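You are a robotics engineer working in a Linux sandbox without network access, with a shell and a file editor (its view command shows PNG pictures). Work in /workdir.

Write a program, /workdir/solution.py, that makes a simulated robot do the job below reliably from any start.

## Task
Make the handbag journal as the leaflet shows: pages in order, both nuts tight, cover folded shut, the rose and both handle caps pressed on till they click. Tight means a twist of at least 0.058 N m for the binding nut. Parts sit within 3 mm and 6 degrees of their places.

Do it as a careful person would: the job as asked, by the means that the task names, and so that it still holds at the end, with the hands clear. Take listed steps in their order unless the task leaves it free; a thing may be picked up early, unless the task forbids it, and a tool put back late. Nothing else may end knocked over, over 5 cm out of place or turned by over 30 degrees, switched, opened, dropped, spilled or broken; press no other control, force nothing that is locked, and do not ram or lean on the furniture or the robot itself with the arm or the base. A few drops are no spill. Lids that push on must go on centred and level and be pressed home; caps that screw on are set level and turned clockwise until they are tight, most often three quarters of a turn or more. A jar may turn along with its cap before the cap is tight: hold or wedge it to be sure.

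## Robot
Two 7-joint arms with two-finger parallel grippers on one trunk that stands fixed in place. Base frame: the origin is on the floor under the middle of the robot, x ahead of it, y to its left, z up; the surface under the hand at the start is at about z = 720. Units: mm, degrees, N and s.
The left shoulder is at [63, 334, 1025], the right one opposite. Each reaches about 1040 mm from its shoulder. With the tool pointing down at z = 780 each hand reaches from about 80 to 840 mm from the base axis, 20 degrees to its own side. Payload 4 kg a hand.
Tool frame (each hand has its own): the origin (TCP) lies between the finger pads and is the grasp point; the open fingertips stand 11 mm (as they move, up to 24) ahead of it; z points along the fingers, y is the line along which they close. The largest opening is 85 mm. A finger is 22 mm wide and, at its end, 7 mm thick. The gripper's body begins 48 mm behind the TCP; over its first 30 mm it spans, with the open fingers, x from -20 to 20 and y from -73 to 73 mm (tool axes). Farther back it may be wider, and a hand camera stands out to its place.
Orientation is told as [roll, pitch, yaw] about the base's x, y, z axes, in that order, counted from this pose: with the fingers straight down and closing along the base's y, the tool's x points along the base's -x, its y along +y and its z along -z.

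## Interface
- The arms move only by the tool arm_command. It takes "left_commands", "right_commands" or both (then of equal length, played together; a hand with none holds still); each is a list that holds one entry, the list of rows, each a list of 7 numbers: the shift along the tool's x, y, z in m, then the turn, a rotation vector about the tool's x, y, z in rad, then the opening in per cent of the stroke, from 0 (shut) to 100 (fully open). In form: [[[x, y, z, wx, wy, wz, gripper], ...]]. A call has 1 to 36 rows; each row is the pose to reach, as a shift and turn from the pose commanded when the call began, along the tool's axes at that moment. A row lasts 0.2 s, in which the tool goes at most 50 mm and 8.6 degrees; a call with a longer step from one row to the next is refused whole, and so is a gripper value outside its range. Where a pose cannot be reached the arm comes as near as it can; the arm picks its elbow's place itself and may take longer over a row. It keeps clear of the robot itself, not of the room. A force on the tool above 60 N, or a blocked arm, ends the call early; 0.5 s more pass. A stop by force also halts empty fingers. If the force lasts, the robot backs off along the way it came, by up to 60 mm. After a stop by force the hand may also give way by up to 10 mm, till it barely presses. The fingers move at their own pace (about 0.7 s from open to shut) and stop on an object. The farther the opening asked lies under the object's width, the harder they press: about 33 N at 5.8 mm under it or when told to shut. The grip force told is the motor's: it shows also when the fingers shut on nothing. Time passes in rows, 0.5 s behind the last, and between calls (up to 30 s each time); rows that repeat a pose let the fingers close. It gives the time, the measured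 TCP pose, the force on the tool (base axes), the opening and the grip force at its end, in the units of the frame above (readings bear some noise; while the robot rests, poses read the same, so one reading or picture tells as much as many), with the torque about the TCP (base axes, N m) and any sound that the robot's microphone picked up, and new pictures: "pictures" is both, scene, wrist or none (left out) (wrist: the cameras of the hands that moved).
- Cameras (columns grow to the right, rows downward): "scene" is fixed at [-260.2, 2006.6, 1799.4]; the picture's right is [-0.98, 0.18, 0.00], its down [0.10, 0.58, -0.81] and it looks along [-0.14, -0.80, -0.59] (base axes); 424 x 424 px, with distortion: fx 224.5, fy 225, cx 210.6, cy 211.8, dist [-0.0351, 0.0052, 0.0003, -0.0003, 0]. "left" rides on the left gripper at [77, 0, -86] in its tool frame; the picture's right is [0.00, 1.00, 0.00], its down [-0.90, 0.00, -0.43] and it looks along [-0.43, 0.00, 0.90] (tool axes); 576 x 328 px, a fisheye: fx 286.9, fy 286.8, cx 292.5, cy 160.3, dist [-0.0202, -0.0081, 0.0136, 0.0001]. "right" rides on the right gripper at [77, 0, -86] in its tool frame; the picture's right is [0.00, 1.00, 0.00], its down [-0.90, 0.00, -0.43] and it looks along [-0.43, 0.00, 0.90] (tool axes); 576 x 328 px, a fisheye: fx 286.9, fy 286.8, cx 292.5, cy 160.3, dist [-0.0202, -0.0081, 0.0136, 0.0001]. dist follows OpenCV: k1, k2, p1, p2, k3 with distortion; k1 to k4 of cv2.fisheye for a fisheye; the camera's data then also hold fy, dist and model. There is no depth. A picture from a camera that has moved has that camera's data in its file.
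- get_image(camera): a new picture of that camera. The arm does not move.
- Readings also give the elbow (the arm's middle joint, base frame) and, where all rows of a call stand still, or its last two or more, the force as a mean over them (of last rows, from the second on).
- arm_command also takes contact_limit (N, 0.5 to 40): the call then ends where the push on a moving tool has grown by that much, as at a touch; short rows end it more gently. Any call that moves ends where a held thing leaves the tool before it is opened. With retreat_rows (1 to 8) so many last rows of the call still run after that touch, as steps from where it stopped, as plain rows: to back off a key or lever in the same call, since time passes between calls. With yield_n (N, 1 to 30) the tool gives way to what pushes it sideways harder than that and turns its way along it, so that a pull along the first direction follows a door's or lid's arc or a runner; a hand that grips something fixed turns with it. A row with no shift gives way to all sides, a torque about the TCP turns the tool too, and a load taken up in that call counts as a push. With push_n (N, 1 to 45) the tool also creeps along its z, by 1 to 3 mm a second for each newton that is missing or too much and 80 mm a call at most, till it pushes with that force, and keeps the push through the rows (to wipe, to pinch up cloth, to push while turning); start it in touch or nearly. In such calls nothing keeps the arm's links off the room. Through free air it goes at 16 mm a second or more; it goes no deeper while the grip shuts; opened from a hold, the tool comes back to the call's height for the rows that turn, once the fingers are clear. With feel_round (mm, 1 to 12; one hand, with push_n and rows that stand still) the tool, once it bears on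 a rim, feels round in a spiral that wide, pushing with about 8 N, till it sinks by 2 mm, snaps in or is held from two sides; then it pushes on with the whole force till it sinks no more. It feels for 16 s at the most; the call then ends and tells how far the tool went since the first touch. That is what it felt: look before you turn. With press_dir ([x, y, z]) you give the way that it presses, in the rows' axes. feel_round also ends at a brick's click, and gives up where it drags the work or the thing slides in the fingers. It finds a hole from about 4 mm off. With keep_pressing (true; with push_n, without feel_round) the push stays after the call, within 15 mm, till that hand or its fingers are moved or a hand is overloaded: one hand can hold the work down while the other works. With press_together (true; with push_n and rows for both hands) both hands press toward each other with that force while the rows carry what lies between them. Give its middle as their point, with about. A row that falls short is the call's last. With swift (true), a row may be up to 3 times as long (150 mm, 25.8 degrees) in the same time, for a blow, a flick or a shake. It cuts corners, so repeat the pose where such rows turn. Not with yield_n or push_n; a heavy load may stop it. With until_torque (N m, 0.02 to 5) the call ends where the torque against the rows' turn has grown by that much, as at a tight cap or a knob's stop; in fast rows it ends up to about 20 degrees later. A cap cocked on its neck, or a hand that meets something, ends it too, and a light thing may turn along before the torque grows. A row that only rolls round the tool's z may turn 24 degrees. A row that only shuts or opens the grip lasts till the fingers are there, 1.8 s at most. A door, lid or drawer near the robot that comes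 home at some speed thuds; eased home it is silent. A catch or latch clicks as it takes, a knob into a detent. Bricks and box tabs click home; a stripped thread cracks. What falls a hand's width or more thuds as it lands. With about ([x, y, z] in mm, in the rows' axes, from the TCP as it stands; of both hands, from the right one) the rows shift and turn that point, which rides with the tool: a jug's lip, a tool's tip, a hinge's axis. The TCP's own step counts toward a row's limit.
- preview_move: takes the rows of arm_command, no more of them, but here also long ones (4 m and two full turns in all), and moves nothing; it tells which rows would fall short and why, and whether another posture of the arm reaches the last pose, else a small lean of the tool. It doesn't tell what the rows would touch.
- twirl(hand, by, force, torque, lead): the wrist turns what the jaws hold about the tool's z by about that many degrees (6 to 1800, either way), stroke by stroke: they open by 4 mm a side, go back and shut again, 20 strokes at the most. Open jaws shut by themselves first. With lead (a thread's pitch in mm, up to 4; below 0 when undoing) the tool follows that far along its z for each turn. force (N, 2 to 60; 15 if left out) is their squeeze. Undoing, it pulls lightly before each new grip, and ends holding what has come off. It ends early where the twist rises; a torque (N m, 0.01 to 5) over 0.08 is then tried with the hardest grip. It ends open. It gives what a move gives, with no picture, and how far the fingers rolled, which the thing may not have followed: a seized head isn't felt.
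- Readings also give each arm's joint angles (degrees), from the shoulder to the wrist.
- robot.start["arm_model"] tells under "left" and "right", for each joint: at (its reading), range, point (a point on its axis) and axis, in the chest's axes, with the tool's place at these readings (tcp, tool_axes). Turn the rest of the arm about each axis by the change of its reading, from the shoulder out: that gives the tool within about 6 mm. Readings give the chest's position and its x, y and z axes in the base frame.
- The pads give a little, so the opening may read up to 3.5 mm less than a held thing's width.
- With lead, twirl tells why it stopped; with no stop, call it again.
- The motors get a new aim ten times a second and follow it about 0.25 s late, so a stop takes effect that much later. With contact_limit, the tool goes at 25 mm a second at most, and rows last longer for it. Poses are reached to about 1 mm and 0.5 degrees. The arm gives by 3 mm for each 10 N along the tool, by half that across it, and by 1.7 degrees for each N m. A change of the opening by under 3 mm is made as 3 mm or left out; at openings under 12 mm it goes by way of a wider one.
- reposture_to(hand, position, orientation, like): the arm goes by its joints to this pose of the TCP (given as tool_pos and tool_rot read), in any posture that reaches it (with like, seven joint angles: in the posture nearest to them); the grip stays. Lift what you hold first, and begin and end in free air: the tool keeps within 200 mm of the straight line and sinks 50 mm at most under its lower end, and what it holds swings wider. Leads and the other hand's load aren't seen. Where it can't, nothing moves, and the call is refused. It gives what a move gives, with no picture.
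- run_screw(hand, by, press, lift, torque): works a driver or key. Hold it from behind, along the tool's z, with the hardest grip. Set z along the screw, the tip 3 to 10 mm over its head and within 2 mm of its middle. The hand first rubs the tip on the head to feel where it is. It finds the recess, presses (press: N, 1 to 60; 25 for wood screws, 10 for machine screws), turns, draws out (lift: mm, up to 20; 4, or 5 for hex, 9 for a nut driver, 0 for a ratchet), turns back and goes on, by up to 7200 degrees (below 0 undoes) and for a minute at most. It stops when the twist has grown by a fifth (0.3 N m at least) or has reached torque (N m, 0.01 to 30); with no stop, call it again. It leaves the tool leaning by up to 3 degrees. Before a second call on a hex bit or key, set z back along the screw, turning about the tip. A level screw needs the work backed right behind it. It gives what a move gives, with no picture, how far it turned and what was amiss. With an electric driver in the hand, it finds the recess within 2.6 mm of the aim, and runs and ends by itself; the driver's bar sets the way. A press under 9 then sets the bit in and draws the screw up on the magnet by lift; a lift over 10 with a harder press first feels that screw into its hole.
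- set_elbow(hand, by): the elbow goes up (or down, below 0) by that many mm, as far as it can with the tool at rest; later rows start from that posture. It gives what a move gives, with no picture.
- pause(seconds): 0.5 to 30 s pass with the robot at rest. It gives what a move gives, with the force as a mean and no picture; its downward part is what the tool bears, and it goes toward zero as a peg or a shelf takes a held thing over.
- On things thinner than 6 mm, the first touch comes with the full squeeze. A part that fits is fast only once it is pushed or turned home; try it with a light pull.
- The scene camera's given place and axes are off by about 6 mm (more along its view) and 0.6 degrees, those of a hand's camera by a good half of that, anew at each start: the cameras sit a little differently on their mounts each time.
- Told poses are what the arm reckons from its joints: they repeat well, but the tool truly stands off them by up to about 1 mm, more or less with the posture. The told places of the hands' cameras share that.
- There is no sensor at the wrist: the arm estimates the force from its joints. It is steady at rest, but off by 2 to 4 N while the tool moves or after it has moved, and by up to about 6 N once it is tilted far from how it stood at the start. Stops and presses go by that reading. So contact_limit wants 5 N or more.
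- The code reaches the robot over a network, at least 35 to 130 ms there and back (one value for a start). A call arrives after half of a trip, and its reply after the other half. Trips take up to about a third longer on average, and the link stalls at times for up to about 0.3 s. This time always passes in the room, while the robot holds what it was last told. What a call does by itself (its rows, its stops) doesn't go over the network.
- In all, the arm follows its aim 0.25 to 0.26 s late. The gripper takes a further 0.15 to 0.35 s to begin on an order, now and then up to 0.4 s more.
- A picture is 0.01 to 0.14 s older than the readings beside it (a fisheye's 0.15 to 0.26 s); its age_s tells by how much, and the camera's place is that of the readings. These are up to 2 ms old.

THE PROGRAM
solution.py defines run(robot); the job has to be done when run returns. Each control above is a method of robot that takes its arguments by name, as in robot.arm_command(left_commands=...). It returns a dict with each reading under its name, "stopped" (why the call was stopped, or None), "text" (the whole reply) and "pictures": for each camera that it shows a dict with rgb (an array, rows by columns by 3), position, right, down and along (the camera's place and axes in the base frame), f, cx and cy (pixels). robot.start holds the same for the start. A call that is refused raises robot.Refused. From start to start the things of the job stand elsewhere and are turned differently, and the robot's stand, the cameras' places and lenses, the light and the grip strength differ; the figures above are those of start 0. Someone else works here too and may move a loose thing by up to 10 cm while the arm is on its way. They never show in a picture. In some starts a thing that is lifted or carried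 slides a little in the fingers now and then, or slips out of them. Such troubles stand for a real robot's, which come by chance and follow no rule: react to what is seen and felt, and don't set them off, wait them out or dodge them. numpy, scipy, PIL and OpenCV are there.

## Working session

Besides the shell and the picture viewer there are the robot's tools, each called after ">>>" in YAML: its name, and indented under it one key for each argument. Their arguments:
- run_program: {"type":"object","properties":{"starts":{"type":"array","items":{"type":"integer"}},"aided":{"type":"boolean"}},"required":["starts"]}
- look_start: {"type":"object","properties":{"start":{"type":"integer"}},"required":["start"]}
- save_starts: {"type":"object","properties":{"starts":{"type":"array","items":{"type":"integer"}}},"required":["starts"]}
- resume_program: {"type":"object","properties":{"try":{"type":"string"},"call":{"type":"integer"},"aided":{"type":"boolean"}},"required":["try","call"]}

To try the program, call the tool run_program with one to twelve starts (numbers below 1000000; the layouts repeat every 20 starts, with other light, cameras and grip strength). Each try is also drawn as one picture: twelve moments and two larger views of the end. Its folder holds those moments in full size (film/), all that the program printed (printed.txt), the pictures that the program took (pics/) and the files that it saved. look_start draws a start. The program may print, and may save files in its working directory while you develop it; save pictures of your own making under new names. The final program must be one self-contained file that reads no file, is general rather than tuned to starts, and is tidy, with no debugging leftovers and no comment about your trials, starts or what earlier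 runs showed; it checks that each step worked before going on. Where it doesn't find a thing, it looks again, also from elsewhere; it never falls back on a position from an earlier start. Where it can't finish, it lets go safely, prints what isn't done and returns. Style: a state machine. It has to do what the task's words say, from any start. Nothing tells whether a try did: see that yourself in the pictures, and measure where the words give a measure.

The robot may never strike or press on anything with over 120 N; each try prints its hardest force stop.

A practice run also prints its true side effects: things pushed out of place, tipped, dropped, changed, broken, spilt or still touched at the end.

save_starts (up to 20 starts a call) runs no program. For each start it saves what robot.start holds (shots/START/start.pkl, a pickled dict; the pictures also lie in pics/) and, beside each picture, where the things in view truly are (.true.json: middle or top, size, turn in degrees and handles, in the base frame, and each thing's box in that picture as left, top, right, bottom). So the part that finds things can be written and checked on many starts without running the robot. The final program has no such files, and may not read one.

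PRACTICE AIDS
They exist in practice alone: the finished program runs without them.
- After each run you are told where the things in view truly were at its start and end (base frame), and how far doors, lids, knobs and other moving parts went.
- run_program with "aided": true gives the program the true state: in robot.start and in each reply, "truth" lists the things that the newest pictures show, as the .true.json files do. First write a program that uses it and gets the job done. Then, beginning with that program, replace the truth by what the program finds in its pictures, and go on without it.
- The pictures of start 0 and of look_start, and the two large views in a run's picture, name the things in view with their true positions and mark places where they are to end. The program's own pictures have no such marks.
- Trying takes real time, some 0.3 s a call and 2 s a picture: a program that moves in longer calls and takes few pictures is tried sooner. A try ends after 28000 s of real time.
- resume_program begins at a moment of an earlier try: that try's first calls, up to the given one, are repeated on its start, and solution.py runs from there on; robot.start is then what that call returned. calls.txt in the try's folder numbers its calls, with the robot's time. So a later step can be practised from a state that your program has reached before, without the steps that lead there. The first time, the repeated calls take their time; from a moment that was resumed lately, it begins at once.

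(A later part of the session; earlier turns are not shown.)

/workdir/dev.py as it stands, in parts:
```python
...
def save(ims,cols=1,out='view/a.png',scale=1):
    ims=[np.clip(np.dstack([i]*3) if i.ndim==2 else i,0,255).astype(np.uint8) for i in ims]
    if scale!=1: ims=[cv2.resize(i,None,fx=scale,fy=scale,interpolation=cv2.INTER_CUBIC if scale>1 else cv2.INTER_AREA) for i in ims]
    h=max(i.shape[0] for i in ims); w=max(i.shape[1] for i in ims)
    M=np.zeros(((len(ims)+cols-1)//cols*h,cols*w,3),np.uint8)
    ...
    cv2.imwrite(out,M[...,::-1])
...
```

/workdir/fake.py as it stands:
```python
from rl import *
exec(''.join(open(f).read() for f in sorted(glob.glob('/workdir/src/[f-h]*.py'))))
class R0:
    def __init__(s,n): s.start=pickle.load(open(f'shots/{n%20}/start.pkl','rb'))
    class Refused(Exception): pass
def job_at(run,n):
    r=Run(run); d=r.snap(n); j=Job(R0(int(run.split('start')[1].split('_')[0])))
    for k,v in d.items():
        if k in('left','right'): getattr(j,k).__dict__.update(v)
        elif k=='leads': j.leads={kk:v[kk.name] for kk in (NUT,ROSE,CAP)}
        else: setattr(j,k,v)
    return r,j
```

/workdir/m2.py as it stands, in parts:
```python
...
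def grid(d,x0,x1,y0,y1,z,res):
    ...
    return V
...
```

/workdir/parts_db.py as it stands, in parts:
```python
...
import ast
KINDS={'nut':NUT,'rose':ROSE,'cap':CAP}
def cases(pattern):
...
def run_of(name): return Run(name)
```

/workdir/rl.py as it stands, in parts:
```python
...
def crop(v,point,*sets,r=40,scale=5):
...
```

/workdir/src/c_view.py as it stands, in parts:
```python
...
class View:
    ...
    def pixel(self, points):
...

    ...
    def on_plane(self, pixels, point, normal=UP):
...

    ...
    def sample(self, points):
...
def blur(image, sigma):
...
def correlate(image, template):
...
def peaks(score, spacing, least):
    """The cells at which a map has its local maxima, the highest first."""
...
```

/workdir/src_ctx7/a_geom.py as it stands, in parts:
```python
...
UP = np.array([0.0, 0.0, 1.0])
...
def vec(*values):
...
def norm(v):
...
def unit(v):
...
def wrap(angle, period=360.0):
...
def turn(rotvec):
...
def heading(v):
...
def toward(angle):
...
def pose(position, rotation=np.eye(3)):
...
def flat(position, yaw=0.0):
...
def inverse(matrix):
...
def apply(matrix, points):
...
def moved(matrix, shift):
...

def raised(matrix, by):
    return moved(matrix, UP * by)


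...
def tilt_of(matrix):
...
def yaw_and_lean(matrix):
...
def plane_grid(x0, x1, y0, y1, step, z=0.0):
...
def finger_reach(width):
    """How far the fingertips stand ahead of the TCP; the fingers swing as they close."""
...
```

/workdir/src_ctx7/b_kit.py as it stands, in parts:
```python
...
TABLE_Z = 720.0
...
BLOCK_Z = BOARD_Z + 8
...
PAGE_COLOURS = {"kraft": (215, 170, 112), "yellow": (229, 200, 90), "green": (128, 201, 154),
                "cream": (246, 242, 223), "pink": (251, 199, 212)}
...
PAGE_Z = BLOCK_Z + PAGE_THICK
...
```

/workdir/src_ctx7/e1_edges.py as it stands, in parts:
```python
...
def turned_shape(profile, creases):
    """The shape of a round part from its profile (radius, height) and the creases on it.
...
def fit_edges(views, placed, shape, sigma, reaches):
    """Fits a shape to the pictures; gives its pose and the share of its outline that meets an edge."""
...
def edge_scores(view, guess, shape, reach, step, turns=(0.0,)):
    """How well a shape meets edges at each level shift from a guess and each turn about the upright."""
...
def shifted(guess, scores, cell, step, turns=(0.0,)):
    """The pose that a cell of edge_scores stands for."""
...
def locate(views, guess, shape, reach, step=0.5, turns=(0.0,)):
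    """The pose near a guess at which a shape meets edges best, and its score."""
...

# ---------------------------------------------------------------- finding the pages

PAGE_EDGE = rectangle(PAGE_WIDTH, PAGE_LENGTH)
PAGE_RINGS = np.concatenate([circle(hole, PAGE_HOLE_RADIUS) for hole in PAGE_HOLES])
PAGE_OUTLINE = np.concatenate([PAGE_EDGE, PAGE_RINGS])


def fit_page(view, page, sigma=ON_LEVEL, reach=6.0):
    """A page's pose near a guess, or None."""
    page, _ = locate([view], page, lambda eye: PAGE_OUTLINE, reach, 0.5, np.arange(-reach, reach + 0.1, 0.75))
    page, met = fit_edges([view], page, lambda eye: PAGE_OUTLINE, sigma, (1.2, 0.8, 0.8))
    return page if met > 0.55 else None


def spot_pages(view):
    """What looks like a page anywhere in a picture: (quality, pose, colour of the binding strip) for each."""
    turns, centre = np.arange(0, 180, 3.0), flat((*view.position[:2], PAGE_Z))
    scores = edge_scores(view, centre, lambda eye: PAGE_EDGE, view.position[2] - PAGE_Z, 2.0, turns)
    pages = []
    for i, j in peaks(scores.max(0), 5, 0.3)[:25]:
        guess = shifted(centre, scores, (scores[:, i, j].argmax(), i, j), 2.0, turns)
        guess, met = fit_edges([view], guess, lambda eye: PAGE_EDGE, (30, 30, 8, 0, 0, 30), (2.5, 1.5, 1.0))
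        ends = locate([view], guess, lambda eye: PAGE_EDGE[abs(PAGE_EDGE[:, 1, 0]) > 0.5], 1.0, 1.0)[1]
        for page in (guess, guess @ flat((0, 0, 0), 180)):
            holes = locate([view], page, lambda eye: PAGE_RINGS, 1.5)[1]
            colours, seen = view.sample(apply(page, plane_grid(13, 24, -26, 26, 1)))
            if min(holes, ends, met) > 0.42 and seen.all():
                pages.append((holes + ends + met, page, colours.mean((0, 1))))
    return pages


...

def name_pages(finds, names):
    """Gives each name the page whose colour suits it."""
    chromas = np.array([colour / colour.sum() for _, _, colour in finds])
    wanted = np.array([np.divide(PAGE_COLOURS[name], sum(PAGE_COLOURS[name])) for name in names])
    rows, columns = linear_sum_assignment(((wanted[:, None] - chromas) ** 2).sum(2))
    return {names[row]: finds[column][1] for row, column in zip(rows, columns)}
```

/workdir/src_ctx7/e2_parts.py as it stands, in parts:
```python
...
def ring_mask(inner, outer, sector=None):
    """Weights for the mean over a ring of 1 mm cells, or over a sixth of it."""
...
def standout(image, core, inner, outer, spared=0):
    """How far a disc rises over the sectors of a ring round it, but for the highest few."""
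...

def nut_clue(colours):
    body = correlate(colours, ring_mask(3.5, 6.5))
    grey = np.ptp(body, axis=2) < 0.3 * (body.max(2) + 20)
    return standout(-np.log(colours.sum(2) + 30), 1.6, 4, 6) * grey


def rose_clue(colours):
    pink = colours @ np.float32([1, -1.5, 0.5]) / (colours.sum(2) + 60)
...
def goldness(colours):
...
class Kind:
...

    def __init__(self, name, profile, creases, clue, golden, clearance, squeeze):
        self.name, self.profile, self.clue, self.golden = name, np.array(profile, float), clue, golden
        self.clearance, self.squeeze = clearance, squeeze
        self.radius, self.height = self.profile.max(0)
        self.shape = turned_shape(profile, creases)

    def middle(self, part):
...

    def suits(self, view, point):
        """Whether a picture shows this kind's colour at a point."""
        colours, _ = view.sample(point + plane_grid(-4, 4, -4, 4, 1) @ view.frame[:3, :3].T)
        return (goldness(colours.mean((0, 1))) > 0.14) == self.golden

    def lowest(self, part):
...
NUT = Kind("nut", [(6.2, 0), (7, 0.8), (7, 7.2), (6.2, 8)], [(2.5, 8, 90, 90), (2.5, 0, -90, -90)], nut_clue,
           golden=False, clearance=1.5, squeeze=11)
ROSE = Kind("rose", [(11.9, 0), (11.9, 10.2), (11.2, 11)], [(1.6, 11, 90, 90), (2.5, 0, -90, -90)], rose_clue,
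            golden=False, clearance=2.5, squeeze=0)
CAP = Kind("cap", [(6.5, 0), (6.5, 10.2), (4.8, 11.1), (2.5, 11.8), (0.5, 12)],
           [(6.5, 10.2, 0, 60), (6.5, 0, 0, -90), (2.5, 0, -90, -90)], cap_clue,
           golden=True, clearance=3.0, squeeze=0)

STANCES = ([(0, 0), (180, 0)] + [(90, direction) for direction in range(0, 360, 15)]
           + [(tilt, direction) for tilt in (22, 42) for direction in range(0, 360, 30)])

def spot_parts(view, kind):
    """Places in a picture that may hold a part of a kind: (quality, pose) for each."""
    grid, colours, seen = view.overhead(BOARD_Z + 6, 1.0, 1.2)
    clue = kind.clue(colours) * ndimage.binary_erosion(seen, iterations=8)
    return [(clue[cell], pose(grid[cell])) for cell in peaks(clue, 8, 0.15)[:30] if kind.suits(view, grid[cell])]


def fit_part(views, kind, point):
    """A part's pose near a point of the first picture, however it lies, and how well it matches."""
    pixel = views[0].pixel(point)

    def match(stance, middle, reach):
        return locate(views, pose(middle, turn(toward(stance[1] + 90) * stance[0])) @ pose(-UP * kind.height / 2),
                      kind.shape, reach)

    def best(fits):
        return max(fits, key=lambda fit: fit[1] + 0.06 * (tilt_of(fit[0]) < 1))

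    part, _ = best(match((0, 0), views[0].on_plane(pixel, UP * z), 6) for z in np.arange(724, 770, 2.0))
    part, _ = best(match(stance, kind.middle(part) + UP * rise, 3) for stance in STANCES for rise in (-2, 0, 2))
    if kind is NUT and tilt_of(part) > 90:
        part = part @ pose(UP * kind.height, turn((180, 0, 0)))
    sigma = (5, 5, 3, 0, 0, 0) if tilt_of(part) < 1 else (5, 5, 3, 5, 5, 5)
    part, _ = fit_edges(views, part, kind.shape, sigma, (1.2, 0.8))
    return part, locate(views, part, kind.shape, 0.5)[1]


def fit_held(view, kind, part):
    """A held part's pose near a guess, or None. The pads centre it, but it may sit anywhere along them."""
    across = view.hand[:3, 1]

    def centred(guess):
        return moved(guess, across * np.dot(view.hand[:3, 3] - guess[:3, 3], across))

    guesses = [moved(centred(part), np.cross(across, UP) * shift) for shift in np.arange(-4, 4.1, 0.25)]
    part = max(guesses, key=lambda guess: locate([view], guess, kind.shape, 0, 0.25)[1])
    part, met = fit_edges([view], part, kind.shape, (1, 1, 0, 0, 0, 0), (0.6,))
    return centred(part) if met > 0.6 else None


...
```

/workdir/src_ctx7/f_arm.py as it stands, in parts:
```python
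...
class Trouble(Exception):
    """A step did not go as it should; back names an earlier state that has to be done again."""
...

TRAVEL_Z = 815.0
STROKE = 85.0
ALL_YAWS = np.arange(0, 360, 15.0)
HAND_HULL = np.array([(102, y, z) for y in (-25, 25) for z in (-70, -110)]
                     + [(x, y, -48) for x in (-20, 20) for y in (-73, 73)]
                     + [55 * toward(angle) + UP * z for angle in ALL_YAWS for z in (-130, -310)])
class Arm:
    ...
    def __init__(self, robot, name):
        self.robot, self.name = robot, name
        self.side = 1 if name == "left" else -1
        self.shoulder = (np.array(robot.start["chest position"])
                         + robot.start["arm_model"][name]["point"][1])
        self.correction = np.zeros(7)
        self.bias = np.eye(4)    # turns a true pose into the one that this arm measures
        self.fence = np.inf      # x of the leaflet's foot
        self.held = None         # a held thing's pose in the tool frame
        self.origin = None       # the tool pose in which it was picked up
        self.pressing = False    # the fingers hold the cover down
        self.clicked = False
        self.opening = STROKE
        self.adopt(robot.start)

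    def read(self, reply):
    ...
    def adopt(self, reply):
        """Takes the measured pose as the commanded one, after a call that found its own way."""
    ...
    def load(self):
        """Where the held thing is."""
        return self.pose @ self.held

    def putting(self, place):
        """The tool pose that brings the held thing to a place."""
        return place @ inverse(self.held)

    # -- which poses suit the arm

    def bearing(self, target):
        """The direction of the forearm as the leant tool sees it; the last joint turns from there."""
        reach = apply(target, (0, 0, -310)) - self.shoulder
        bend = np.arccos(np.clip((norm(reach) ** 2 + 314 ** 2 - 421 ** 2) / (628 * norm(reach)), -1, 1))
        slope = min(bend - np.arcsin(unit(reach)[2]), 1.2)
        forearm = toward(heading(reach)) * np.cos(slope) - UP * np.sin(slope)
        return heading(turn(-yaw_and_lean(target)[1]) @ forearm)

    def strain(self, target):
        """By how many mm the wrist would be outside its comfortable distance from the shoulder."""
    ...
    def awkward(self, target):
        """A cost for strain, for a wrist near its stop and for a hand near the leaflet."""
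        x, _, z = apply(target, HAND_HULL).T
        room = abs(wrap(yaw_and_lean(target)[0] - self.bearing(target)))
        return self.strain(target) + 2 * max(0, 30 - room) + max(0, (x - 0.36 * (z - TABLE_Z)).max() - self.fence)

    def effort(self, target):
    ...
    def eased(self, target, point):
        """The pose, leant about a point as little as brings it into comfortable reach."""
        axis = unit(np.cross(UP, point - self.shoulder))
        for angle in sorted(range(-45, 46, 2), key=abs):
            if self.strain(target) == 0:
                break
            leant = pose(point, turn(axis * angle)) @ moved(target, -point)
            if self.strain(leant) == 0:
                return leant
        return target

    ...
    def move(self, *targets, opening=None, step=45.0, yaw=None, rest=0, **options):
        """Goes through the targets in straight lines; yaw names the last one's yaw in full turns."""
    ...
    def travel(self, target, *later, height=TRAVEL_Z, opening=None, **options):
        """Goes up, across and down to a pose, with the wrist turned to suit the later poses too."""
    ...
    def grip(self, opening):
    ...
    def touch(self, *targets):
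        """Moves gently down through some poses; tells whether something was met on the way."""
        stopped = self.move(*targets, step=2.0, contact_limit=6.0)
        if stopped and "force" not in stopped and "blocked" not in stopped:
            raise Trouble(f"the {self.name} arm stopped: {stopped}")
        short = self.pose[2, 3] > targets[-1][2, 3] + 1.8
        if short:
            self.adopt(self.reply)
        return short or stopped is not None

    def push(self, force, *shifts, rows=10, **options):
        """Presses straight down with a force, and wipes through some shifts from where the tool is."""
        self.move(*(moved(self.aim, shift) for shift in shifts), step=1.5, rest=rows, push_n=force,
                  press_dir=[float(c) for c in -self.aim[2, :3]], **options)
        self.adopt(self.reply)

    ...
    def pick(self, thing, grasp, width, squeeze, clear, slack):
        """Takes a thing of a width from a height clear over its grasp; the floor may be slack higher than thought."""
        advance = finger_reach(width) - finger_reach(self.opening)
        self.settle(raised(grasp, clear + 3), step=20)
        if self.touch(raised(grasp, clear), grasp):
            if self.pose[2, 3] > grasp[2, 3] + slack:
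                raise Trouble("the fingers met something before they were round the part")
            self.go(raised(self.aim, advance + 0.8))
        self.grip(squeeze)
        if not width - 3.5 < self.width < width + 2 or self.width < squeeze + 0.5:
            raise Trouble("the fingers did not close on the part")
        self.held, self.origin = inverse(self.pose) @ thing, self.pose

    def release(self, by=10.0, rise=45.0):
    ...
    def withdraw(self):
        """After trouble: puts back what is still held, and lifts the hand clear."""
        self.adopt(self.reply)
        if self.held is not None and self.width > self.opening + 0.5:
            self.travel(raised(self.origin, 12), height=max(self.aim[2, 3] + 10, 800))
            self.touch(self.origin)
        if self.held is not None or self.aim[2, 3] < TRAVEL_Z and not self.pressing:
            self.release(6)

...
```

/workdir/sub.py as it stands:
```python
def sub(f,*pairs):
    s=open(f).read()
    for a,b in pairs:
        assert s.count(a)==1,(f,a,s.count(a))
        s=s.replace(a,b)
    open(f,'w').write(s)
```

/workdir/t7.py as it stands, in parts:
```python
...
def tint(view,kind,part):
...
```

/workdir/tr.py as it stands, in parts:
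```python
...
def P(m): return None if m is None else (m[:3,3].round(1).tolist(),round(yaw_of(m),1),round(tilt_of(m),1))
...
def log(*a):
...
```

View /workdir/view/a.png

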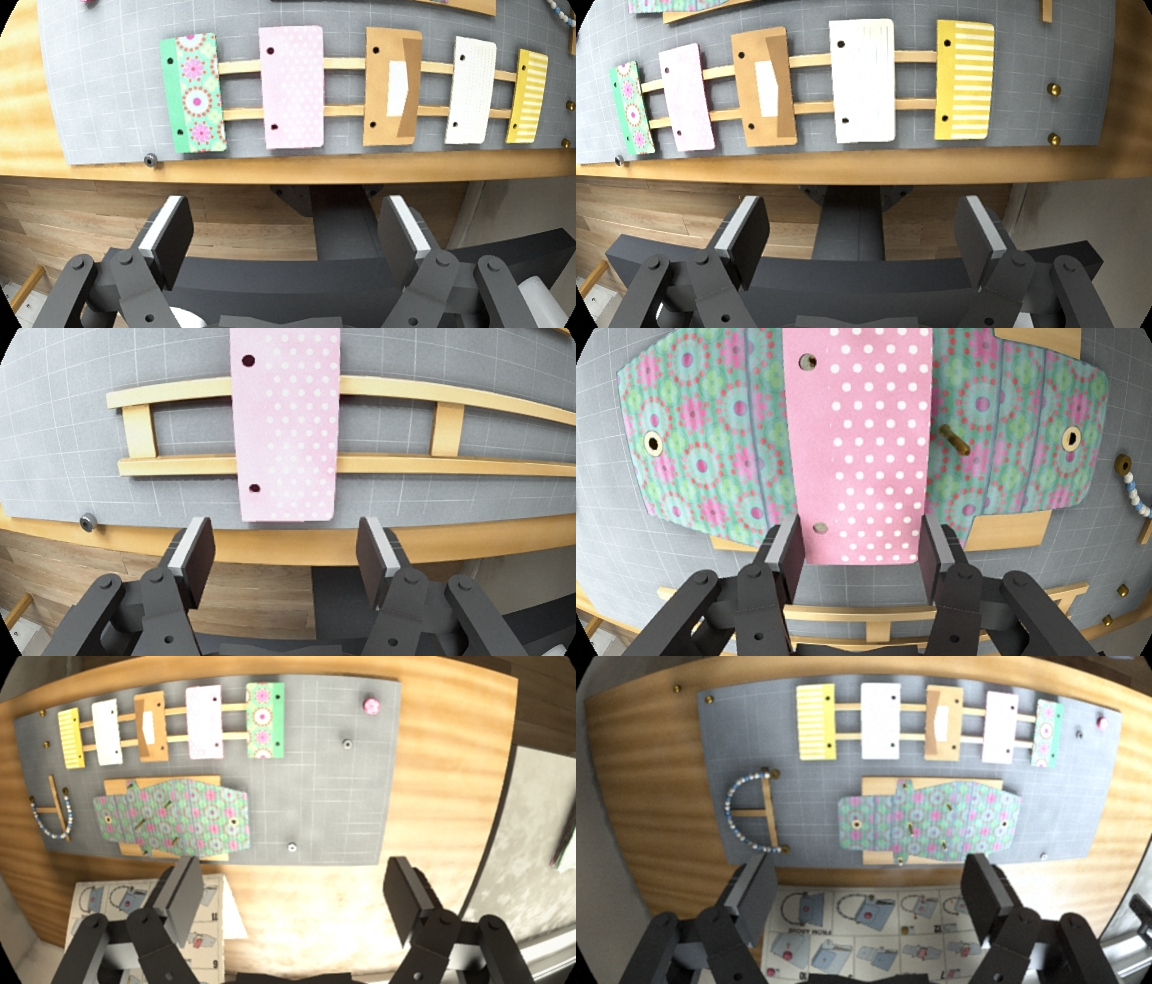

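```bash
cd /workdir
cat > t.py <<'E'
from sub import sub
sub('src/a_geom.py',
('''def raised(matrix, by):''','''def pivoted(matrix, point, rotvec):
    return pose(point, turn(rotvec)) @ moved(matrix, -point)


def raised(matrix, by):'''))

sub('src/e1_edges.py',
('''

# ---------------------------------------------------------------- finding the pages
''','''

def likeliest(views, guesses, shape, reach):
    """The pose near any of some guesses at which a shape meets edges best."""
    return max((locate(views, guess, shape, reach) for guess in guesses), key=lambda fit: fit[1])[0]


# ---------------------------------------------------------------- finding the pages
'''),
('''    return page if met > 0.55 else None


def spot_pages(view):
    """What looks like a page anywhere in a picture: (quality, pose, colour of the binding strip) for each."""
    turns, centre = np.arange(0, 180, 3.0), flat((*view.position[:2], PAGE_Z))
    scores = edge_scores(view, centre, lambda eye: PAGE_EDGE, view.position[2] - PAGE_Z, 2.0, turns)
    pages = []
    for i, j in peaks(scores.max(0), 5, 0.3)[:25]:
        guess = shifted(centre, scores, (scores[:, i, j].argmax(), i, j), 2.0, turns)
        guess, met = fit_edges([view], guess, lambda eye: PAGE_EDGE, (30, 30, 8, 0, 0, 30), (2.5, 1.5, 1.0))
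        ends = locate([view], guess, lambda eye: PAGE_EDGE[abs(PAGE_EDGE[:, 1, 0]) > 0.5], 1.0, 1.0)[1]
        for page in (guess, guess @ flat((0, 0, 0), 180)):
            holes = locate([view], page, lambda eye: PAGE_RINGS, 1.5)[1]
            colours, seen = view.sample(apply(page, plane_grid(13, 24, -26, 26, 1)))
            if min(holes, ends, met) > 0.42 and seen.all():
                pages.append((holes + ends + met, page, colours.mean((0, 1))))
    return pages
''','''    return page if met > 0.55 and locate([view], page, lambda eye: PAGE_EDGE, 0.5)[1] > 0.27 else None


def page_colour(view, page):
    """The colour of a page's plain binding strip."""
    return np.median(view.sample(apply(page, PAGE_STRIP))[0], (0, 1))


def spot_pages(view, z, tilt):
    """What looks like a page near a height, tilted by up to about so much: (quality, pose, colour) for each."""
    turns, centre = np.arange(0, 180, 3.0), flat((*view.position[:2], z))
    scores = edge_scores(view, centre, lambda eye: PAGE_EDGE, view.position[2] - z, 2.0, turns)
    pages = []
    for i, j in peaks(scores.max(0), 5, 0.3)[:25]:
        guess = shifted(centre, scores, (scores[:, i, j].argmax(), i, j), 2.0, turns)
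        guess, met = fit_edges([view], guess, lambda eye: PAGE_EDGE, (30, 30, 8, tilt, tilt, 30), (3, 2, 1.5, 1.0))
        ends = locate([view], guess, lambda eye: PAGE_EDGE[abs(PAGE_EDGE[:, 1, 0]) > 0.5], 1.0, 1.0)[1]
        for page in (guess, guess @ flat((0, 0, 0), 180)):
            holes = locate([view], page, lambda eye: PAGE_RINGS, 1.5)[1]
            if min(holes, ends, met) > 0.42 and view.sample(apply(page, PAGE_STRIP))[1].all():
                pages.append((holes + ends + met, page, page_colour(view, page)))
    return pages
'''),
('''PAGE_OUTLINE = np.concatenate([PAGE_EDGE, PAGE_RINGS])
''','''PAGE_OUTLINE = np.concatenate([PAGE_EDGE, PAGE_RINGS])
PAGE_STRIP = plane_grid(13, 24, -26, 26, 1)
'''),
('''def name_pages(finds, names):
    """Gives each name the page whose colour suits it."""
    chromas = np.array([colour / colour.sum() for _, _, colour in finds])
    wanted = np.array([np.divide(PAGE_COLOURS[name], sum(PAGE_COLOURS[name])) for name in names])
    rows, columns = linear_sum_assignment(((wanted[:, None] - chromas) ** 2).sum(2))
    return {names[row]: finds[column][1] for row, column in zip(rows, columns)}
''','''def tint(colour):
    """A colour's hue and strength, in a form that shade and glare change little."""
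    steps = -np.diff(colour) / np.max(colour)
    return steps * (0.5 + norm(steps)) / (0.05 + norm(steps))


def name_colours(colours, known, names):
    """Shares out the names among some colours by the known ones: {name: index of the colour}."""
    cost = [[norm(tint(colour) - tint(known[name])) ** 2 for colour in colours] for name in names]
    return {names[row]: column for row, column in zip(*linear_sum_assignment(np.reshape(cost, (len(names), -1))))}
'''))

sub('src/e2_parts.py',
('''def nut_clue(colours):
    body = correlate(colours, ring_mask(3.5, 6.5))
    grey = np.ptp(body, axis=2) < 0.3 * (body.max(2) + 20)
    return standout(-np.log(colours.sum(2) + 30), 1.6, 4, 6) * grey
''','''def nut_clue(colours):
    """High at a grey thing with a dark hole, or, as a nut on its rim shows none, with edges all by itself."""
    body, light = correlate(colours, ring_mask(3.5, 6.5)), np.log(colours.sum(2) + 30)
    grey = np.ptp(body, axis=2) < 0.3 * (body.max(2) + 20)
    edges = np.linalg.norm(np.gradient(blur(light, 0.8)), axis=0)
    return np.maximum(standout(-light, 1.6, 4, 6), 5 * standout(edges, 7, 13, 19, 1)) * grey
'''),
('''    def __init__(self, name, profile, creases, clue, golden, clearance, squeeze):
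        self.name, self.profile, self.clue, self.golden = name, np.array(profile, float), clue, golden
''','''    def __init__(self, name, profile, creases, clue, gold, clearance, squeeze):
        self.name, self.profile, self.clue, self.gold = name, np.array(profile, float), clue, gold
'''),
('''    def suits(self, view, point):
        """Whether a picture shows this kind's colour at a point."""
        colours, _ = view.sample(point + plane_grid(-4, 4, -4, 4, 1) @ view.frame[:3, :3].T)
        return (goldness(colours.mean((0, 1))) > 0.14) == self.golden
''','''    def flipped(self, part):
        return part @ pose(UP * self.height, turn((180, 0, 0)))

    def suits(self, views, point, slack=0.0):
        """Whether the pictures show this kind's colour at a point."""
        colours = [view.sample(point + plane_grid(-4, 4, -4, 4, 1) @ view.frame[:3, :3].T)[0] for view in views]
        return self.gold[0] - slack < np.median(goldness(np.array(colours))) < self.gold[1] + slack / 3
'''),
('golden=False, clearance=1.5','gold=(-0.15, 0.14), clearance=1.5'),
('golden=False, clearance=2.5','gold=(-0.3, 0.1), clearance=2.5'),
('golden=True, clearance=3.0','gold=(0.24, 1), clearance=3.0'),
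('''STANCES = ([(0, 0), (180, 0)]''','''# The ways in which a part may lie: the tilt of its axis, and the direction of that tilt.
ROUGH_STANCES = [(0, 0)] + [(90, direction) for direction in range(0, 180, 45)]
STANCES = ([(0, 0), (180, 0)]'''),
('''    return [(clue[cell], pose(grid[cell])) for cell in peaks(clue, 8, 0.15)[:30] if kind.suits(view, grid[cell])]
''','''    return [(clue[cell], pose(grid[cell])) for cell in peaks(clue, 8, 0.15)[:30]
            if kind.suits([view], grid[cell], 0.1)]


def hole_in_foot(views, part):
    """Above 0 where the pictures show a dark hole in a part's foot, below 0 where they show none."""
    cells = plane_grid(-5, 5, -5, 5, 0.5)
    radius, depths = np.linalg.norm(cells, axis=2), []
    for view in views:
        colours, seen = view.sample(apply(part, cells))
        if unit(apply(inverse(part), view.position))[2] < -0.3 and seen.all():
            light = np.log(colours.sum(2) + 30)
            depths.append(np.median(light[(radius > 3.3) & (radius < 5)]) - np.percentile(light[radius < 2.5], 25))
    return np.mean(depths) - 0.3 if depths else 0.0
'''),
('''    def match(stance, middle, reach):
        return locate(views, pose(middle, turn(toward(stance[1] + 90) * stance[0])) @ pose(-UP * kind.height / 2),
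                      kind.shape, reach)

    def best(fits):
        return max(fits, key=lambda fit: fit[1] + 0.06 * (tilt_of(fit[0]) < 1))

    part, _ = best(match((0, 0), views[0].on_plane(pixel, UP * z), 6) for z in np.arange(724, 770, 2.0))
    part, _ = best(match(stance, kind.middle(part) + UP * rise, 3) for stance in STANCES for rise in (-2, 0, 2))
    if kind is NUT and tilt_of(part) > 90:
        part = part @ pose(UP * kind.height, turn((180, 0, 0)))
    sigma = (5, 5, 3, 0, 0, 0) if tilt_of(part) < 1 else (5, 5, 3, 5, 5, 5)
    part, _ = fit_edges(views, part, kind.shape, sigma, (1.2, 0.8))
    return part, locate(views, part, kind.shape, 0.5)[1]
''','''    def best(middles, stances, reach):
        fits = [locate(views, kind.lying(middle, *stance), kind.shape, reach) for middle in middles for stance in stances]
        return max(fits, key=lambda fit: fit[1] + 0.06 * (abs(fit[0][2, 2]) > 0.999))[0]

    def refined(part):
        sigma = (5, 5, 3, 0, 0, 0) if abs(part[2, 2]) > 0.999 else (5, 5, 3, 5, 5, 5)
        part, _ = fit_edges(views, part, kind.shape, sigma, (1.2, 0.8))
        return part, locate(views, part, kind.shape, 0.5)[1]

    part = best([views[0].on_plane(pixel, UP * z) for z in np.arange(724, 776, 3.0)], ROUGH_STANCES, 6)
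    part = best([kind.middle(part) + UP * rise for rise in (-2, 0, 2)], STANCES, 3)
    ends = [part, kind.flipped(part)]
    if kind is NUT:
        return refined(min(ends, key=tilt_of))
    return max(map(refined, ends), key=lambda fit: fit[1] + 0.15 * (hole_in_foot(views, fit[0])
                                                                    - hole_in_foot(views, kind.flipped(fit[0]))))
'''),
('''    def flipped(self, part):''','''    def lying(self, middle, tilt, direction):
        return pose(middle, turn(toward(direction + 90) * tilt)) @ pose(-UP * self.height / 2)

    def flipped(self, part):'''),
)

sub('src/f_arm.py',
('''        self.pressing = False    # the fingers''','''        self.lost_at = None      # where it left the fingers
        self.fumbles = []        # grasps that came to nothing
        self.pressing = False    # the fingers'''),
('''        """A cost for strain, for a wrist near its stop and for a hand near the leaflet."""
        x, _, z = apply(target, HAND_HULL).T
        room = abs(wrap(yaw_and_lean(target)[0] - self.bearing(target)))
        return self.strain(target) + 2 * max(0, 30 - room) + max(0, (x - 0.36 * (z - TABLE_Z)).max() - self.fence)
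''','''        """A cost for strain, for a wrist near its stop, a hand near the leaflet and a grasp that has failed."""
        x, _, z = apply(target, HAND_HULL).T
        room = abs(wrap(yaw_and_lean(target)[0] - self.bearing(target)))
        failed = sum(norm((target - old)[:3, 3]) < 8 and abs(target[:3, 1] @ old[:3, 1]) > 0.9 for old in self.fumbles)
        return (self.strain(target) + 2 * max(0, 30 - room) + 25 * failed
                + max(0, (x - 0.36 * (z - TABLE_Z)).max() - self.fence))
'''),
('''            leant = pose(point, turn(axis * angle)) @ moved(target, -point)
''','''            leant = pivoted(target, point, axis * angle)
'''),
('''    # -- which poses suit the arm
''','''    def slips(self, pitches, rolls=(0,)):
        """Poses to which the held thing may have slid: turned about the closing line or across it, and sunk."""
        tip = apply(self.pose, UP * (finger_reach(self.width) - 4))
        return [raised(pivoted(self.load(), tip, self.pose[:3, :3] @ (roll, pitch, 0)), -sunk)
                for pitch in pitches for roll in rolls for sunk in (0, 2.5)]

    # -- which poses suit the arm
'''),
('''        """Moves gently down through some poses; tells whether something was met on the way."""
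        stopped = self.move(*targets, step=2.0, contact_limit=6.0)
        if stopped and "force" not in stopped and "blocked" not in stopped:
            raise Trouble(f"the {self.name} arm stopped: {stopped}")
        short''','''        """Moves gently down through some poses; tells whether something was met on the way.

        The force is only an estimate, so a stop counts once it has come twice at the same height.
        """
        level, stopped = np.inf, True
        while stopped and self.pose[2, 3] < level - 0.7:
            level = self.pose[2, 3] if stopped is not True else 1e6
            ahead = [target for target in targets[:-1] if target[2, 3] < self.pose[2, 3]]
            stopped = self.move(*ahead, targets[-1], step=2.0, contact_limit=6.0)
            if stopped and "force" not in stopped and "blocked" not in stopped:
                raise Trouble(f"the {self.name} arm stopped: {stopped}")
        short'''),
('''        advance = finger_reach(width) - finger_reach(self.opening)
''','''        advance = finger_reach(width) - finger_reach(self.opening)
        self.fumbles.append(grasp)
'''),
('''        self.held, self.origin = inverse(self.pose) @ thing, self.pose
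''','''        self.fumbles.pop()
        self.held, self.origin, self.lost_at = inverse(self.pose) @ thing, self.pose, None
'''),
('''        if self.held is not None and self.width > self.opening + 0.5:
            self.travel(raised(self.origin, 12), height=max(self.aim[2, 3] + 10, 800))
            self.touch(self.origin)
''','''        if self.held is not None:
            self.lost_at = vec(*self.load()[:2, 3], BLOCK_Z)
            self.grip(self.opening)
            if self.width > self.opening + 0.5:
                self.travel(raised(self.origin, 20), height=max(self.aim[2, 3] + 10, CARRY_Z))
                self.touch(self.origin)
                self.lost_at = None
'''),
('''TRAVEL_Z = 815.0
''','''TRAVEL_Z = 815.0
CARRY_Z = 835.0      # a held thing clears the folded bag
'''))
E
python3 t.py; grep -h -A4 "left the tool; the" runs/026_start{21,30}/log.txt | grep "grip" | cut -c1-120
```

```text
[57 150s]    left grip 53.5 -> None ([397.7, 194.2, 799.8], -0.1, 179.8) w 52.4 F [0.6, 0.7, -0.1] q [9, 32, -17, 120, 1
[162 318s]    left grip 16.6 -> None ([524.7, 474.6, 800.7], 14.7, 179.9) w 16.7 F [-1.3, 1.1, -0.2] q [-29, 42, -18, 96
[123 246s]    left grip 58.0 -> None ([292.9, 84.6, 800.6], -0.1, 179.9) w 58.0 F [2.8, 1.3, -2.0] q [56, 29, 13, 126, -
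[186 352s]    left grip 16.8 -> None ([492.5, 253.1, 800.7], 45.2, 179.8) w 17.2 F [-0.3, 0.2, -0.1] q [30, 39, 29, 107,
[412 877s]    left grip 6.0 -> None ([480.4, -4.9, 829.8], 82.7, 179.8) w 6.0 F [0.4, 1.1, -1.5] q [55, 45, 30, 85, -26,
```

```bash
cd /workdir && cat > t.py <<'E'
from sub import sub
s=open('src/f_arm.py').read()
a=s.index('        level, stopped = np.inf, True'); b=s.index('    def push(self')
s=s[:a]+'''        last = np.inf
        while self.pose[2, 3] < last - 0.7:
            last = np.inf if self.reply["stopped"] is None else self.pose[2, 3]
'''[:0]+'''        stop = np.inf
        while True:
            ahead = [target for target in targets[:-1] if target[2, 3] < self.pose[2, 3]]
            stopped = self.move(*ahead, targets[-1], step=2.0, contact_limit=6.0)
            if stopped and "force" not in stopped and "blocked" not in stopped:
                raise Trouble(f"the {self.name} arm stopped: {stopped}")
            if self.pose[2, 3] > min(stop - 0.7, np.inf if stopped else targets[-1][2, 3] + 1.8):
                self.adopt(self.reply)
                return True
            if not stopped:
                return False
            stop = self.pose[2, 3]

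'''+s[b:]
open('src/f_arm.py','w').write(s)
sub('src/f_arm.py',('''            self.lost_at = vec(*self.load()[:2, 3], BLOCK_Z)
            self.grip(self.opening)
            if self.width > self.opening + 0.5:
                self.travel(raised(self.origin, 20), height=max(self.aim[2, 3] + 10, CARRY_Z))
                self.touch(self.origin)
                self.lost_at = None
''','''            if self.width > self.opening + 0.5:
                self.travel(raised(self.origin, 20), height=max(self.aim[2, 3] + 10, CARRY_Z))
                self.touch(self.origin)
            self.let_go_at = vec(*self.load()[:2, 3], BLOCK_Z)
'''),
('''        self.lost_at = None      # where it left the fingers
''','''        self.let_go_at = None    # where it was lost or put back after trouble
'''),('self.held, self.origin, self.lost_at =','self.held, self.origin, self.let_go_at ='))
E
python3 t.py; cat > t.py <<'E'
from parts_db import *
import time
rows=[]; ims=[]
for name,k,ns,pt,res in cases('02[56]*'):
    r=run_of(name); kind=KINDS[k]; vs=[r(n) for n in ns]
    t=time.time(); part,sc=fit_part(vs,kind,pt); t=time.time()-t
    old=res[0]; d=norm(vec(*old[0])-part[:3,3])
    ok=kind.suits(vs[:2],kind.middle(part))
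    if d>1.0 or abs(old[2]-tilt_of(part))>5 or not ok or sc<0.45:
        print(name[4:],k,ns,'old',old[2],res[1],'new',np.round(P(part)[0]),round(tilt_of(part)),round(heading(part[:3,2])),round(sc,2),ok,round(t,1))
    rows.append((k,sc,ok))
print(len(rows))
E
time python3 t.py
```

```text
start13 nut [132, 135] old 0.0 0.26 new [505. 471. 721.] 0 -135 0.26 True 1.1
start13 cap [405, 408] old 0.0 0.41 new [ 321. -278.  726.] 0 0 0.41 True 1.3
start16 nut [138, 141, 144, 147] old 0.0 0.29 new [ 384. -270.  727.] 0 -135 0.29 False 2.0
start16 nut [153, 156] old 0.0 0.35 new [517. -88. 728.] 0 0 0.35 False 1.0
start16 nut [182, 185] old 0.0 0.15 new [356. 364. 724.] 84 -178 0.21 False 1.0
start16 nut [197, 200] old 0.0 0.39 new [518. -88. 728.] 0 0 0.38 False 1.0
start16 nut [229, 232, 235, 238] old 39.7 0.43 new [353. 351. 724.] 40 -172 0.42 True 2.0
start16 nut [254, 257] old 0.0 0.45 new [387. 324. 726.] 0 -135 0.45 True 0.9
start11 cap [289, 292, 295, 298] old 0.0 0.27 new [ 315. -392.  720.] 0 0 0.28 True 2.2
start11 cap [301, 304, 307, 310] old 0.0 0.23 new [ 488. -218.  724.] 0 0 0.23 False 2.2
start11 cap [316, 319, 322, 325] old 85.3 0.15 new [624. -95. 759.] 89 -2 0.19 False 2.2
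start11 cap [328, 331] old 0.0 0.22 new [ 622. -161.  757.] 0 0 0.22 False 1.1
start11 cap [334, 337, 340, 343] old 89.1 0.32 new [ 611. -379.  729.] 87 89 0.28 False 2.2
start11 cap [346, 349, 352, 355] old 90.5 0.33 new [ 547. -456.  731.] 90 -180 0.32 False 2.3
start11 cap [358, 361, 364, 367] old 84.7 0.34 new [ 469. -372.  731.] 84 -89 0.33 False 2.3
start11 cap [374, 377, 380, 383] old 0.0 0.26 new [ 468. -378.  723.] 0 0 0.26 False 2.3
start11 cap [392, 395, 398, 401] old 86.5 0.38 new [ 320. -392.  725.] 87 -176 0.39 True 2.3
start18 cap [303, 306, 309, 312] old 95.2 0.41 new [ 514. -364.  725.] 86 -92 0.4 True 2.2
start18 cap [328, 331] old 0.0 0.56 new [ 512. -327.  737.] 180 0 0.58 True 1.1
start18 cap [365, 368, 371, 374] old 21.7 0.28 new [585. -65. 744.] 158 81 0.24 True 2.2
start18 cap [383, 386] old 0.0 0.18 new [587. -73. 768.] 0 0 0.18 False 1.1
start18 cap [389, 392, 395, 398] old 92.2 0.32 new [ 632. -326.  729.] 92 -179 0.31 False 2.2
start18 cap [407, 410] old 0.0 0.19 new [710. -46. 752.] 0 0 0.18 False 1.1
start18 cap [413, 416, 419, 422] old 87.7 0.33 new [ 554. -239.  728.] 88 -91 0.33 False 2.2
start18 cap [429, 432, 435, 438] old 90.7 0.35 new [ 555. -250.  729.] 92 91 0.35 False 2.3
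start21 nut [169, 172, 175, 178] old 88.7 0.39 new [527. 458. 732.] 90 121 0.38 True 2.0
start30 rose [427, 430, 433, 436] old 91.6 0.44 new [381.  47. 738.] 92 116 0.41 True 3.2
start30 rose [476, 479, 482, 485] old 93.6 0.47 new [381. 120. 737.] 86 45 0.49 True 3.4
107
real	2m41.300s
user	2m41.107s
sys	0m0.150s
```

```bash
cd /workdir && cat > t.py <<'E'
from parts_db import *
for name,k,ns,pt,res in cases('026_start11'):
    if ns[0] in (289,392):
        r=run_of(name); kind=KINDS[k]; vs=[r(n) for n in ns]; pixel=vs[0].pixel(pt)
        print(pt)
        for views in (vs[:2],vs):
            out=[]
            for z in np.arange(724,776,3.):
                for st in ROUGH_STANCES:
                    p,s=locate(views,kind.lying(views[0].on_plane(pixel,UP*z),*st),kind.shape,6); out.append((round(s,2),z,st,kind.middle(p).round().tolist()))
            out.sort(reverse=True); print(out[:4])
E
python3 t.py
```

```text
[ 313.66 -390.4   732.  ]
[(0.27, np.float64(727.0), (90, 0), [315.0, -392.0, 727.0]), (0.24, np.float64(727.0), (90, 90), [315.0, -391.0, 727.0]), (0.24, np.float64(727.0), (0, 0), [315.0, -391.0, 727.0]), (0.23, np.float64(733.0), (90, 90), [315.0, -390.0, 733.0])]
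[(0.27, np.float64(727.0), (0, 0), [315.0, -392.0, 727.0]), (0.25, np.float64(727.0), (90, 0), [316.0, -392.0, 727.0]), (0.23, np.float64(724.0), (90, 0), [315.0, -392.0, 724.0]), (0.22, np.float64(727.0), (90, 90), [315.0, -391.0, 727.0])]
[ 314.1  -390.92  732.  ]
[(0.3, np.float64(724.0), (90, 0), [315.0, -392.0, 724.0]), (0.29, np.float64(727.0), (90, 0), [316.0, -392.0, 727.0]), (0.26, np.float64(724.0), (0, 0), [313.0, -392.0, 724.0]), (0.25, np.float64(727.0), (90, 90), [314.0, -392.0, 727.0])]
[(0.25, np.float64(727.0), (90, 0), [315.0, -392.0, 727.0]), (0.24, np.float64(727.0), (0, 0), [314.0, -392.0, 727.0]), (0.23, np.float64(724.0), (90, 0), [315.0, -392.0, 724.0]), (0.22, np.float64(724.0), (90, 90), [314.0, -392.0, 724.0])]
```

```bash
cd /workdir && cat > t.py <<'E'
from sub import sub
s=open('src/e2_parts.py').read()
a=s.index('# The ways in which a part may lie'); b=s.index('def spot_parts')
s=s[:a]+'''# How a part may lie: its axis's tilt and that tilt's direction. It stands, lies on its side, or leans on something.
ROUGH_STANCES = [(0, 0)] + [(90, direction) for direction in range(0, 180, 45)]
STANCES = ([(0, 0)], [(90, direction) for direction in range(0, 180, 15)],
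           [(tilt, direction) for tilt in (22, 42, 66) for direction in range(0, 360, 30)])


'''+s[b:]
a=s.index('    pixel = views[0].pixel(point)\n\n    def best'); b=s.index('def fit_held')
s=s[:a]+'''    def search(middles, stances, reach):
        guesses = [kind.lying(middle, *stance) for middle in middles for stance in stances]
        return likeliest(views, guesses, kind.shape, reach)

    def refine(part):
        part, _ = fit_edges(views, part, kind.shape, (5, 5, 3, *[0 if level(part) else 5] * 3), (1.2, 0.8))
        return part, locate(views, part, kind.shape, 0.5)[1]

    def level(part):
        return abs(part[2, 2]) > 0.999

    def merit(fit):
        part, score = fit
        end = part[2, 2] if kind is NUT else hole_in_foot(views, part) - hole_in_foot(views, kind.flipped(part))
        return score + 0.04 * level(part) + (0.01 if kind is NUT else 0.15) * end

    heights = np.arange(724, 776, 3.0)
    middle = kind.middle(search([views[0].on_plane(views[0].pixel(point), UP * z) for z in heights], ROUGH_STANCES, 6))
    parts = [search([middle + UP * rise for rise in (-3, -1.5, 0, 1.5, 3)], stances, 3) for stances in STANCES]
    return max((refine(end) for part in parts for end in (part, kind.flipped(part))), key=merit)


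'''+s[b:]
open('src/e2_parts.py','w').write(s)
E
python3 t.py; cat > t.py <<'E'
from parts_db import *
import time
rows=[]; ims=[]
for name,k,ns,pt,res in cases('02[56]*'):
    r=run_of(name); kind=KINDS[k]; vs=[r(n) for n in ns]
    t=time.time(); part,sc=fit_part(vs,kind,pt); t=time.time()-t
    old=res[0]; d=norm(vec(*old[0])-part[:3,3])
    ok=kind.suits(vs[:2],kind.middle(part))
    if ok and (d>1.0 or abs(old[2]-tilt_of(part))>5 or sc<0.45):
        print(name[4:],k,ns,'old',old[2],res[1],'new',np.round(P(part)[0]),round(tilt_of(part)),round(heading(part[:3,2])),round(sc,2),round(hole_in_foot(vs,part),2),round(hole_in_foot(vs,kind.flipped(part)),2),round(t,1))
    elif not ok and res[1]>0.38: print('gated',name,k,ns,res)
    rows.append((k,sc,ok))
print(len(rows))
E
time python3 t.py
```

```text
start13 nut [132, 135] old 0.0 0.26 new [505. 471. 721.] 0 0 0.26 0.0 0.89 1.4
start13 cap [405, 408] old 0.0 0.41 new [ 321. -278.  726.] 0 0 0.41 0.0 -0.3 1.7
gated 025_start16 nut [197, 200] [([517.8, -87.7, 728.1], 0.0, 0.0), 0.39]
start16 nut [229, 232, 235, 238] old 39.7 0.43 new [353. 351. 724.] 40 -172 0.42 0.0 0.95 3.0
start11 cap [289, 292, 295, 298] old 0.0 0.27 new [ 315. -394.  721.] 17 88 0.31 0.0 -0.5 3.6
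start11 cap [392, 395, 398, 401] old 86.5 0.38 new [ 314. -392.  721.] 0 0 0.24 0.0 -0.58 4.0
start11 cap [416, 419, 422, 425] old 86.3 0.45 new [ 371. -403.  731.] 92 -133 0.37 0.05 -0.1 4.1
start18 cap [303, 306, 309, 312] old 95.2 0.41 new [ 514. -374.  726.] 95 87 0.4 0.0 -0.04 4.2
start18 cap [328, 331] old 0.0 0.56 new [ 512. -327.  737.] 180 -90 0.58 0.84 0.0 1.9
start18 cap [365, 368, 371, 374] old 21.7 0.28 new [585. -65. 744.] 158 81 0.24 0.23 0.0 3.6
start21 nut [169, 172, 175, 178] old 88.7 0.39 new [523. 465. 732.] 91 -60 0.4 0.31 0.48 3.1
start30 rose [427, 430, 433, 436] old 91.6 0.44 new [380.  48. 738.] 87 116 0.45 1.03 -0.27 4.7
start30 rose [476, 479, 482, 485] old 93.6 0.47 new [382. 120. 737.] 84 44 0.51 0.27 -0.18 4.8
107
real	4m13.501s
user	4m9.182s
sys	0m0.303s
```

```bash
cd /workdir && sed -i 's/STANCES = (\[(0, 0)\], \[(90, direction) for direction in range(0, 180, 15)\],/STANCES = ([(0, 0)], [(90, direction) for direction in range(0, 360, 15)],/' src/e2_parts.py && cat > t.py <<'E'
from parts_db import *
ims=[]
for name,k,ns,pt,res in cases('026*'):
    if (name[9:],ns[0]) in (('11',289),('11',392),('11',416),('18',303),('30',427),('30',476)):
        r=run_of(name); kind=KINDS[k]; vs=[r(n) for n in ns]
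        part,sc=fit_part(vs,kind,pt); f,_=fit_edges(vs,kind.flipped(part),kind.shape,(5,5,3,5,5,5),(1.2,.8))
        print(name[4:],k,ns,np.round(kind.middle(part)),round(tilt_of(part)),round(heading(part[:3,2])),round(sc,2),'flip',round(locate(vs,f,kind.shape,.5)[1],2),'hole',round(hole_in_foot(vs,part),2),round(hole_in_foot(vs,kind.flipped(part)),2))
        ims+=[crop(v,kind.middle(part),[part[:3,3]],r=32,scale=4) for v in vs]
save(ims,4)
E
time python3 t.py
```

```text
start11 cap [289, 292, 295, 298] [ 314. -392.  726.] 86 -176 0.36 flip 0.29 hole 0.22 -0.11
start11 cap [392, 395, 398, 401] [ 314. -392.  726.] 87 -176 0.38 flip 0.29 hole 0.28 -0.14
start11 cap [416, 419, 422, 425] [ 366. -408.  732.] 86 -130 0.46 flip 0.38 hole 0.45 -0.07
start18 cap [303, 306, 309, 312] [ 514. -368.  725.] 95 87 0.4 flip 0.2 hole 0.0 -0.04
start30 rose [427, 430, 433, 436] [378.  53. 738.] 89 116 0.45 flip 0.48 hole 1.06 -0.28
start30 rose [476, 479, 482, 485] [386. 124. 737.] 84 44 0.51 flip 0.46 hole 0.27 -0.18
real	0m31.011s
user	0m30.508s
sys	0m0.242s
```

View /workdir/view/a.png

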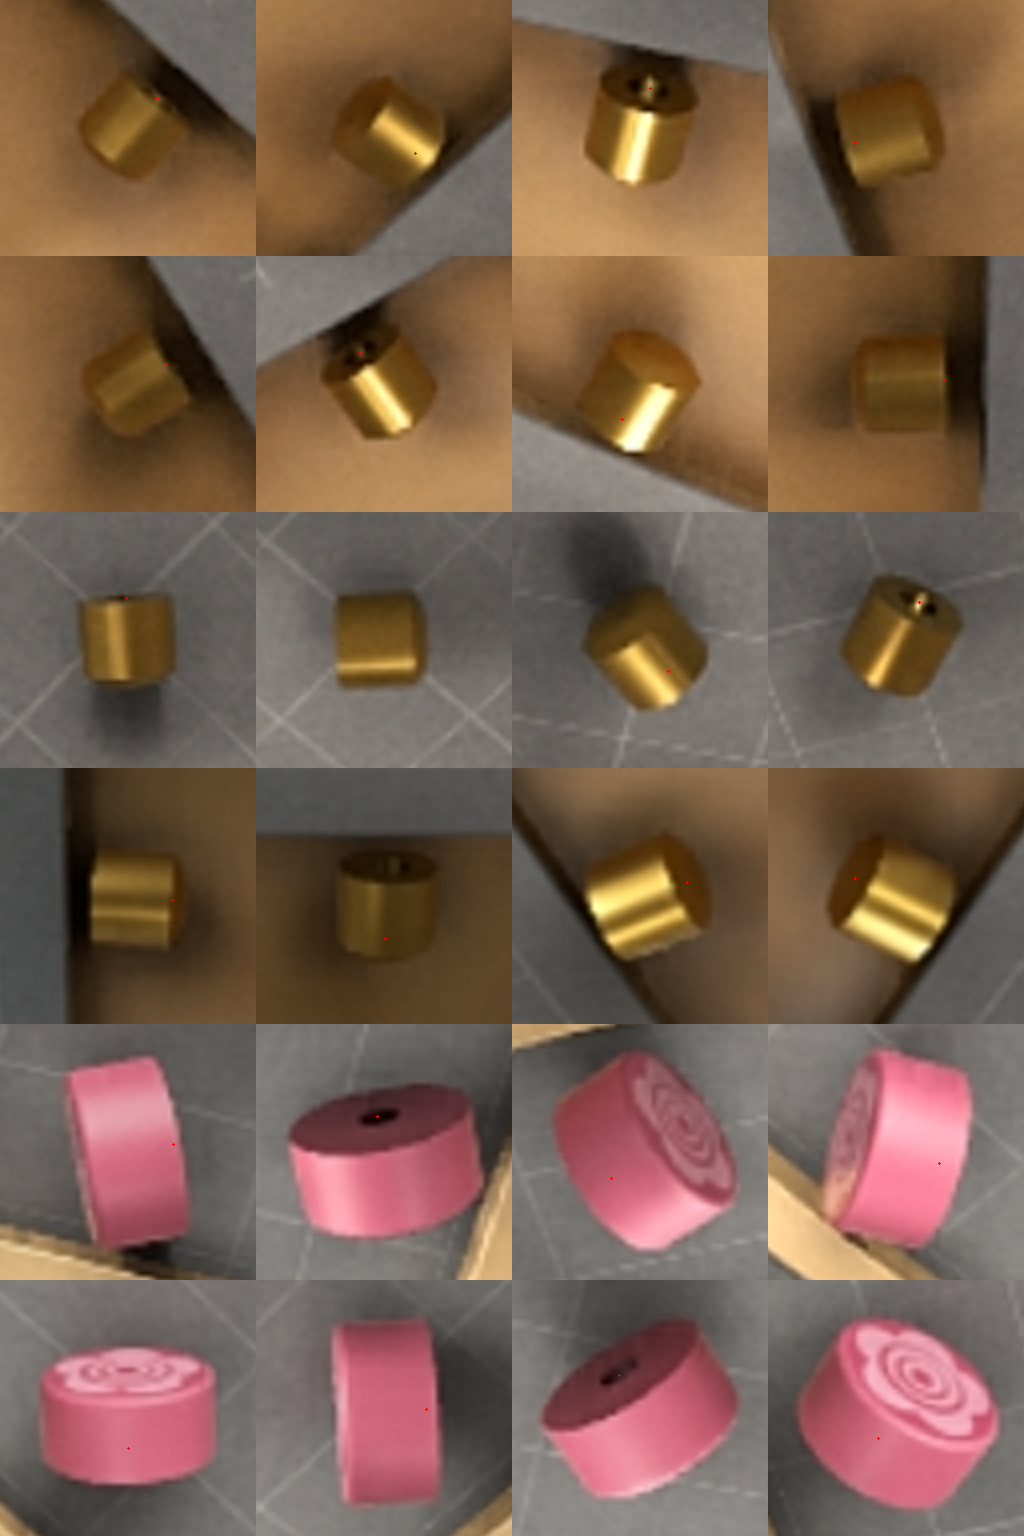

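```bash
cd /workdir && cp t.py t_keep.py && cat > t.py <<'E'
from sub import sub
sub('src/e2_parts.py',
('''        return part @ pose(UP * self.height, turn((180, 0, 0)))
''','''        """The part turned over, with its foot where its top rim was."""
        return part @ pose(UP * self.rim, turn((180, 0, 0)))
'''),
('''        self.shape = turned_shape(profile, creases)
''','''        self.shape, self.rim = turned_shape(profile, creases), creases[0][1]
'''))
E
python3 t.py; python3 t_keep.py
```

```text
start11 cap [289, 292, 295, 298] [ 314. -392.  726.] 86 -176 0.36 flip 0.34 hole 0.22 -0.25
start11 cap [392, 395, 398, 401] [ 314. -392.  726.] 87 -176 0.38 flip 0.33 hole 0.28 -0.25
start11 cap [416, 419, 422, 425] [ 366. -408.  732.] 86 -130 0.46 flip 0.4 hole 0.45 -0.17
start18 cap [303, 306, 309, 312] [ 514. -368.  725.] 95 87 0.4 flip 0.4 hole 0.0 -0.28
start30 rose [427, 430, 433, 436] [378.  53. 738.] 89 116 0.45 flip 0.48 hole 1.06 -0.28
start30 rose [476, 479, 482, 485] [386. 124. 737.] 84 44 0.51 flip 0.46 hole 0.27 -0.18
```

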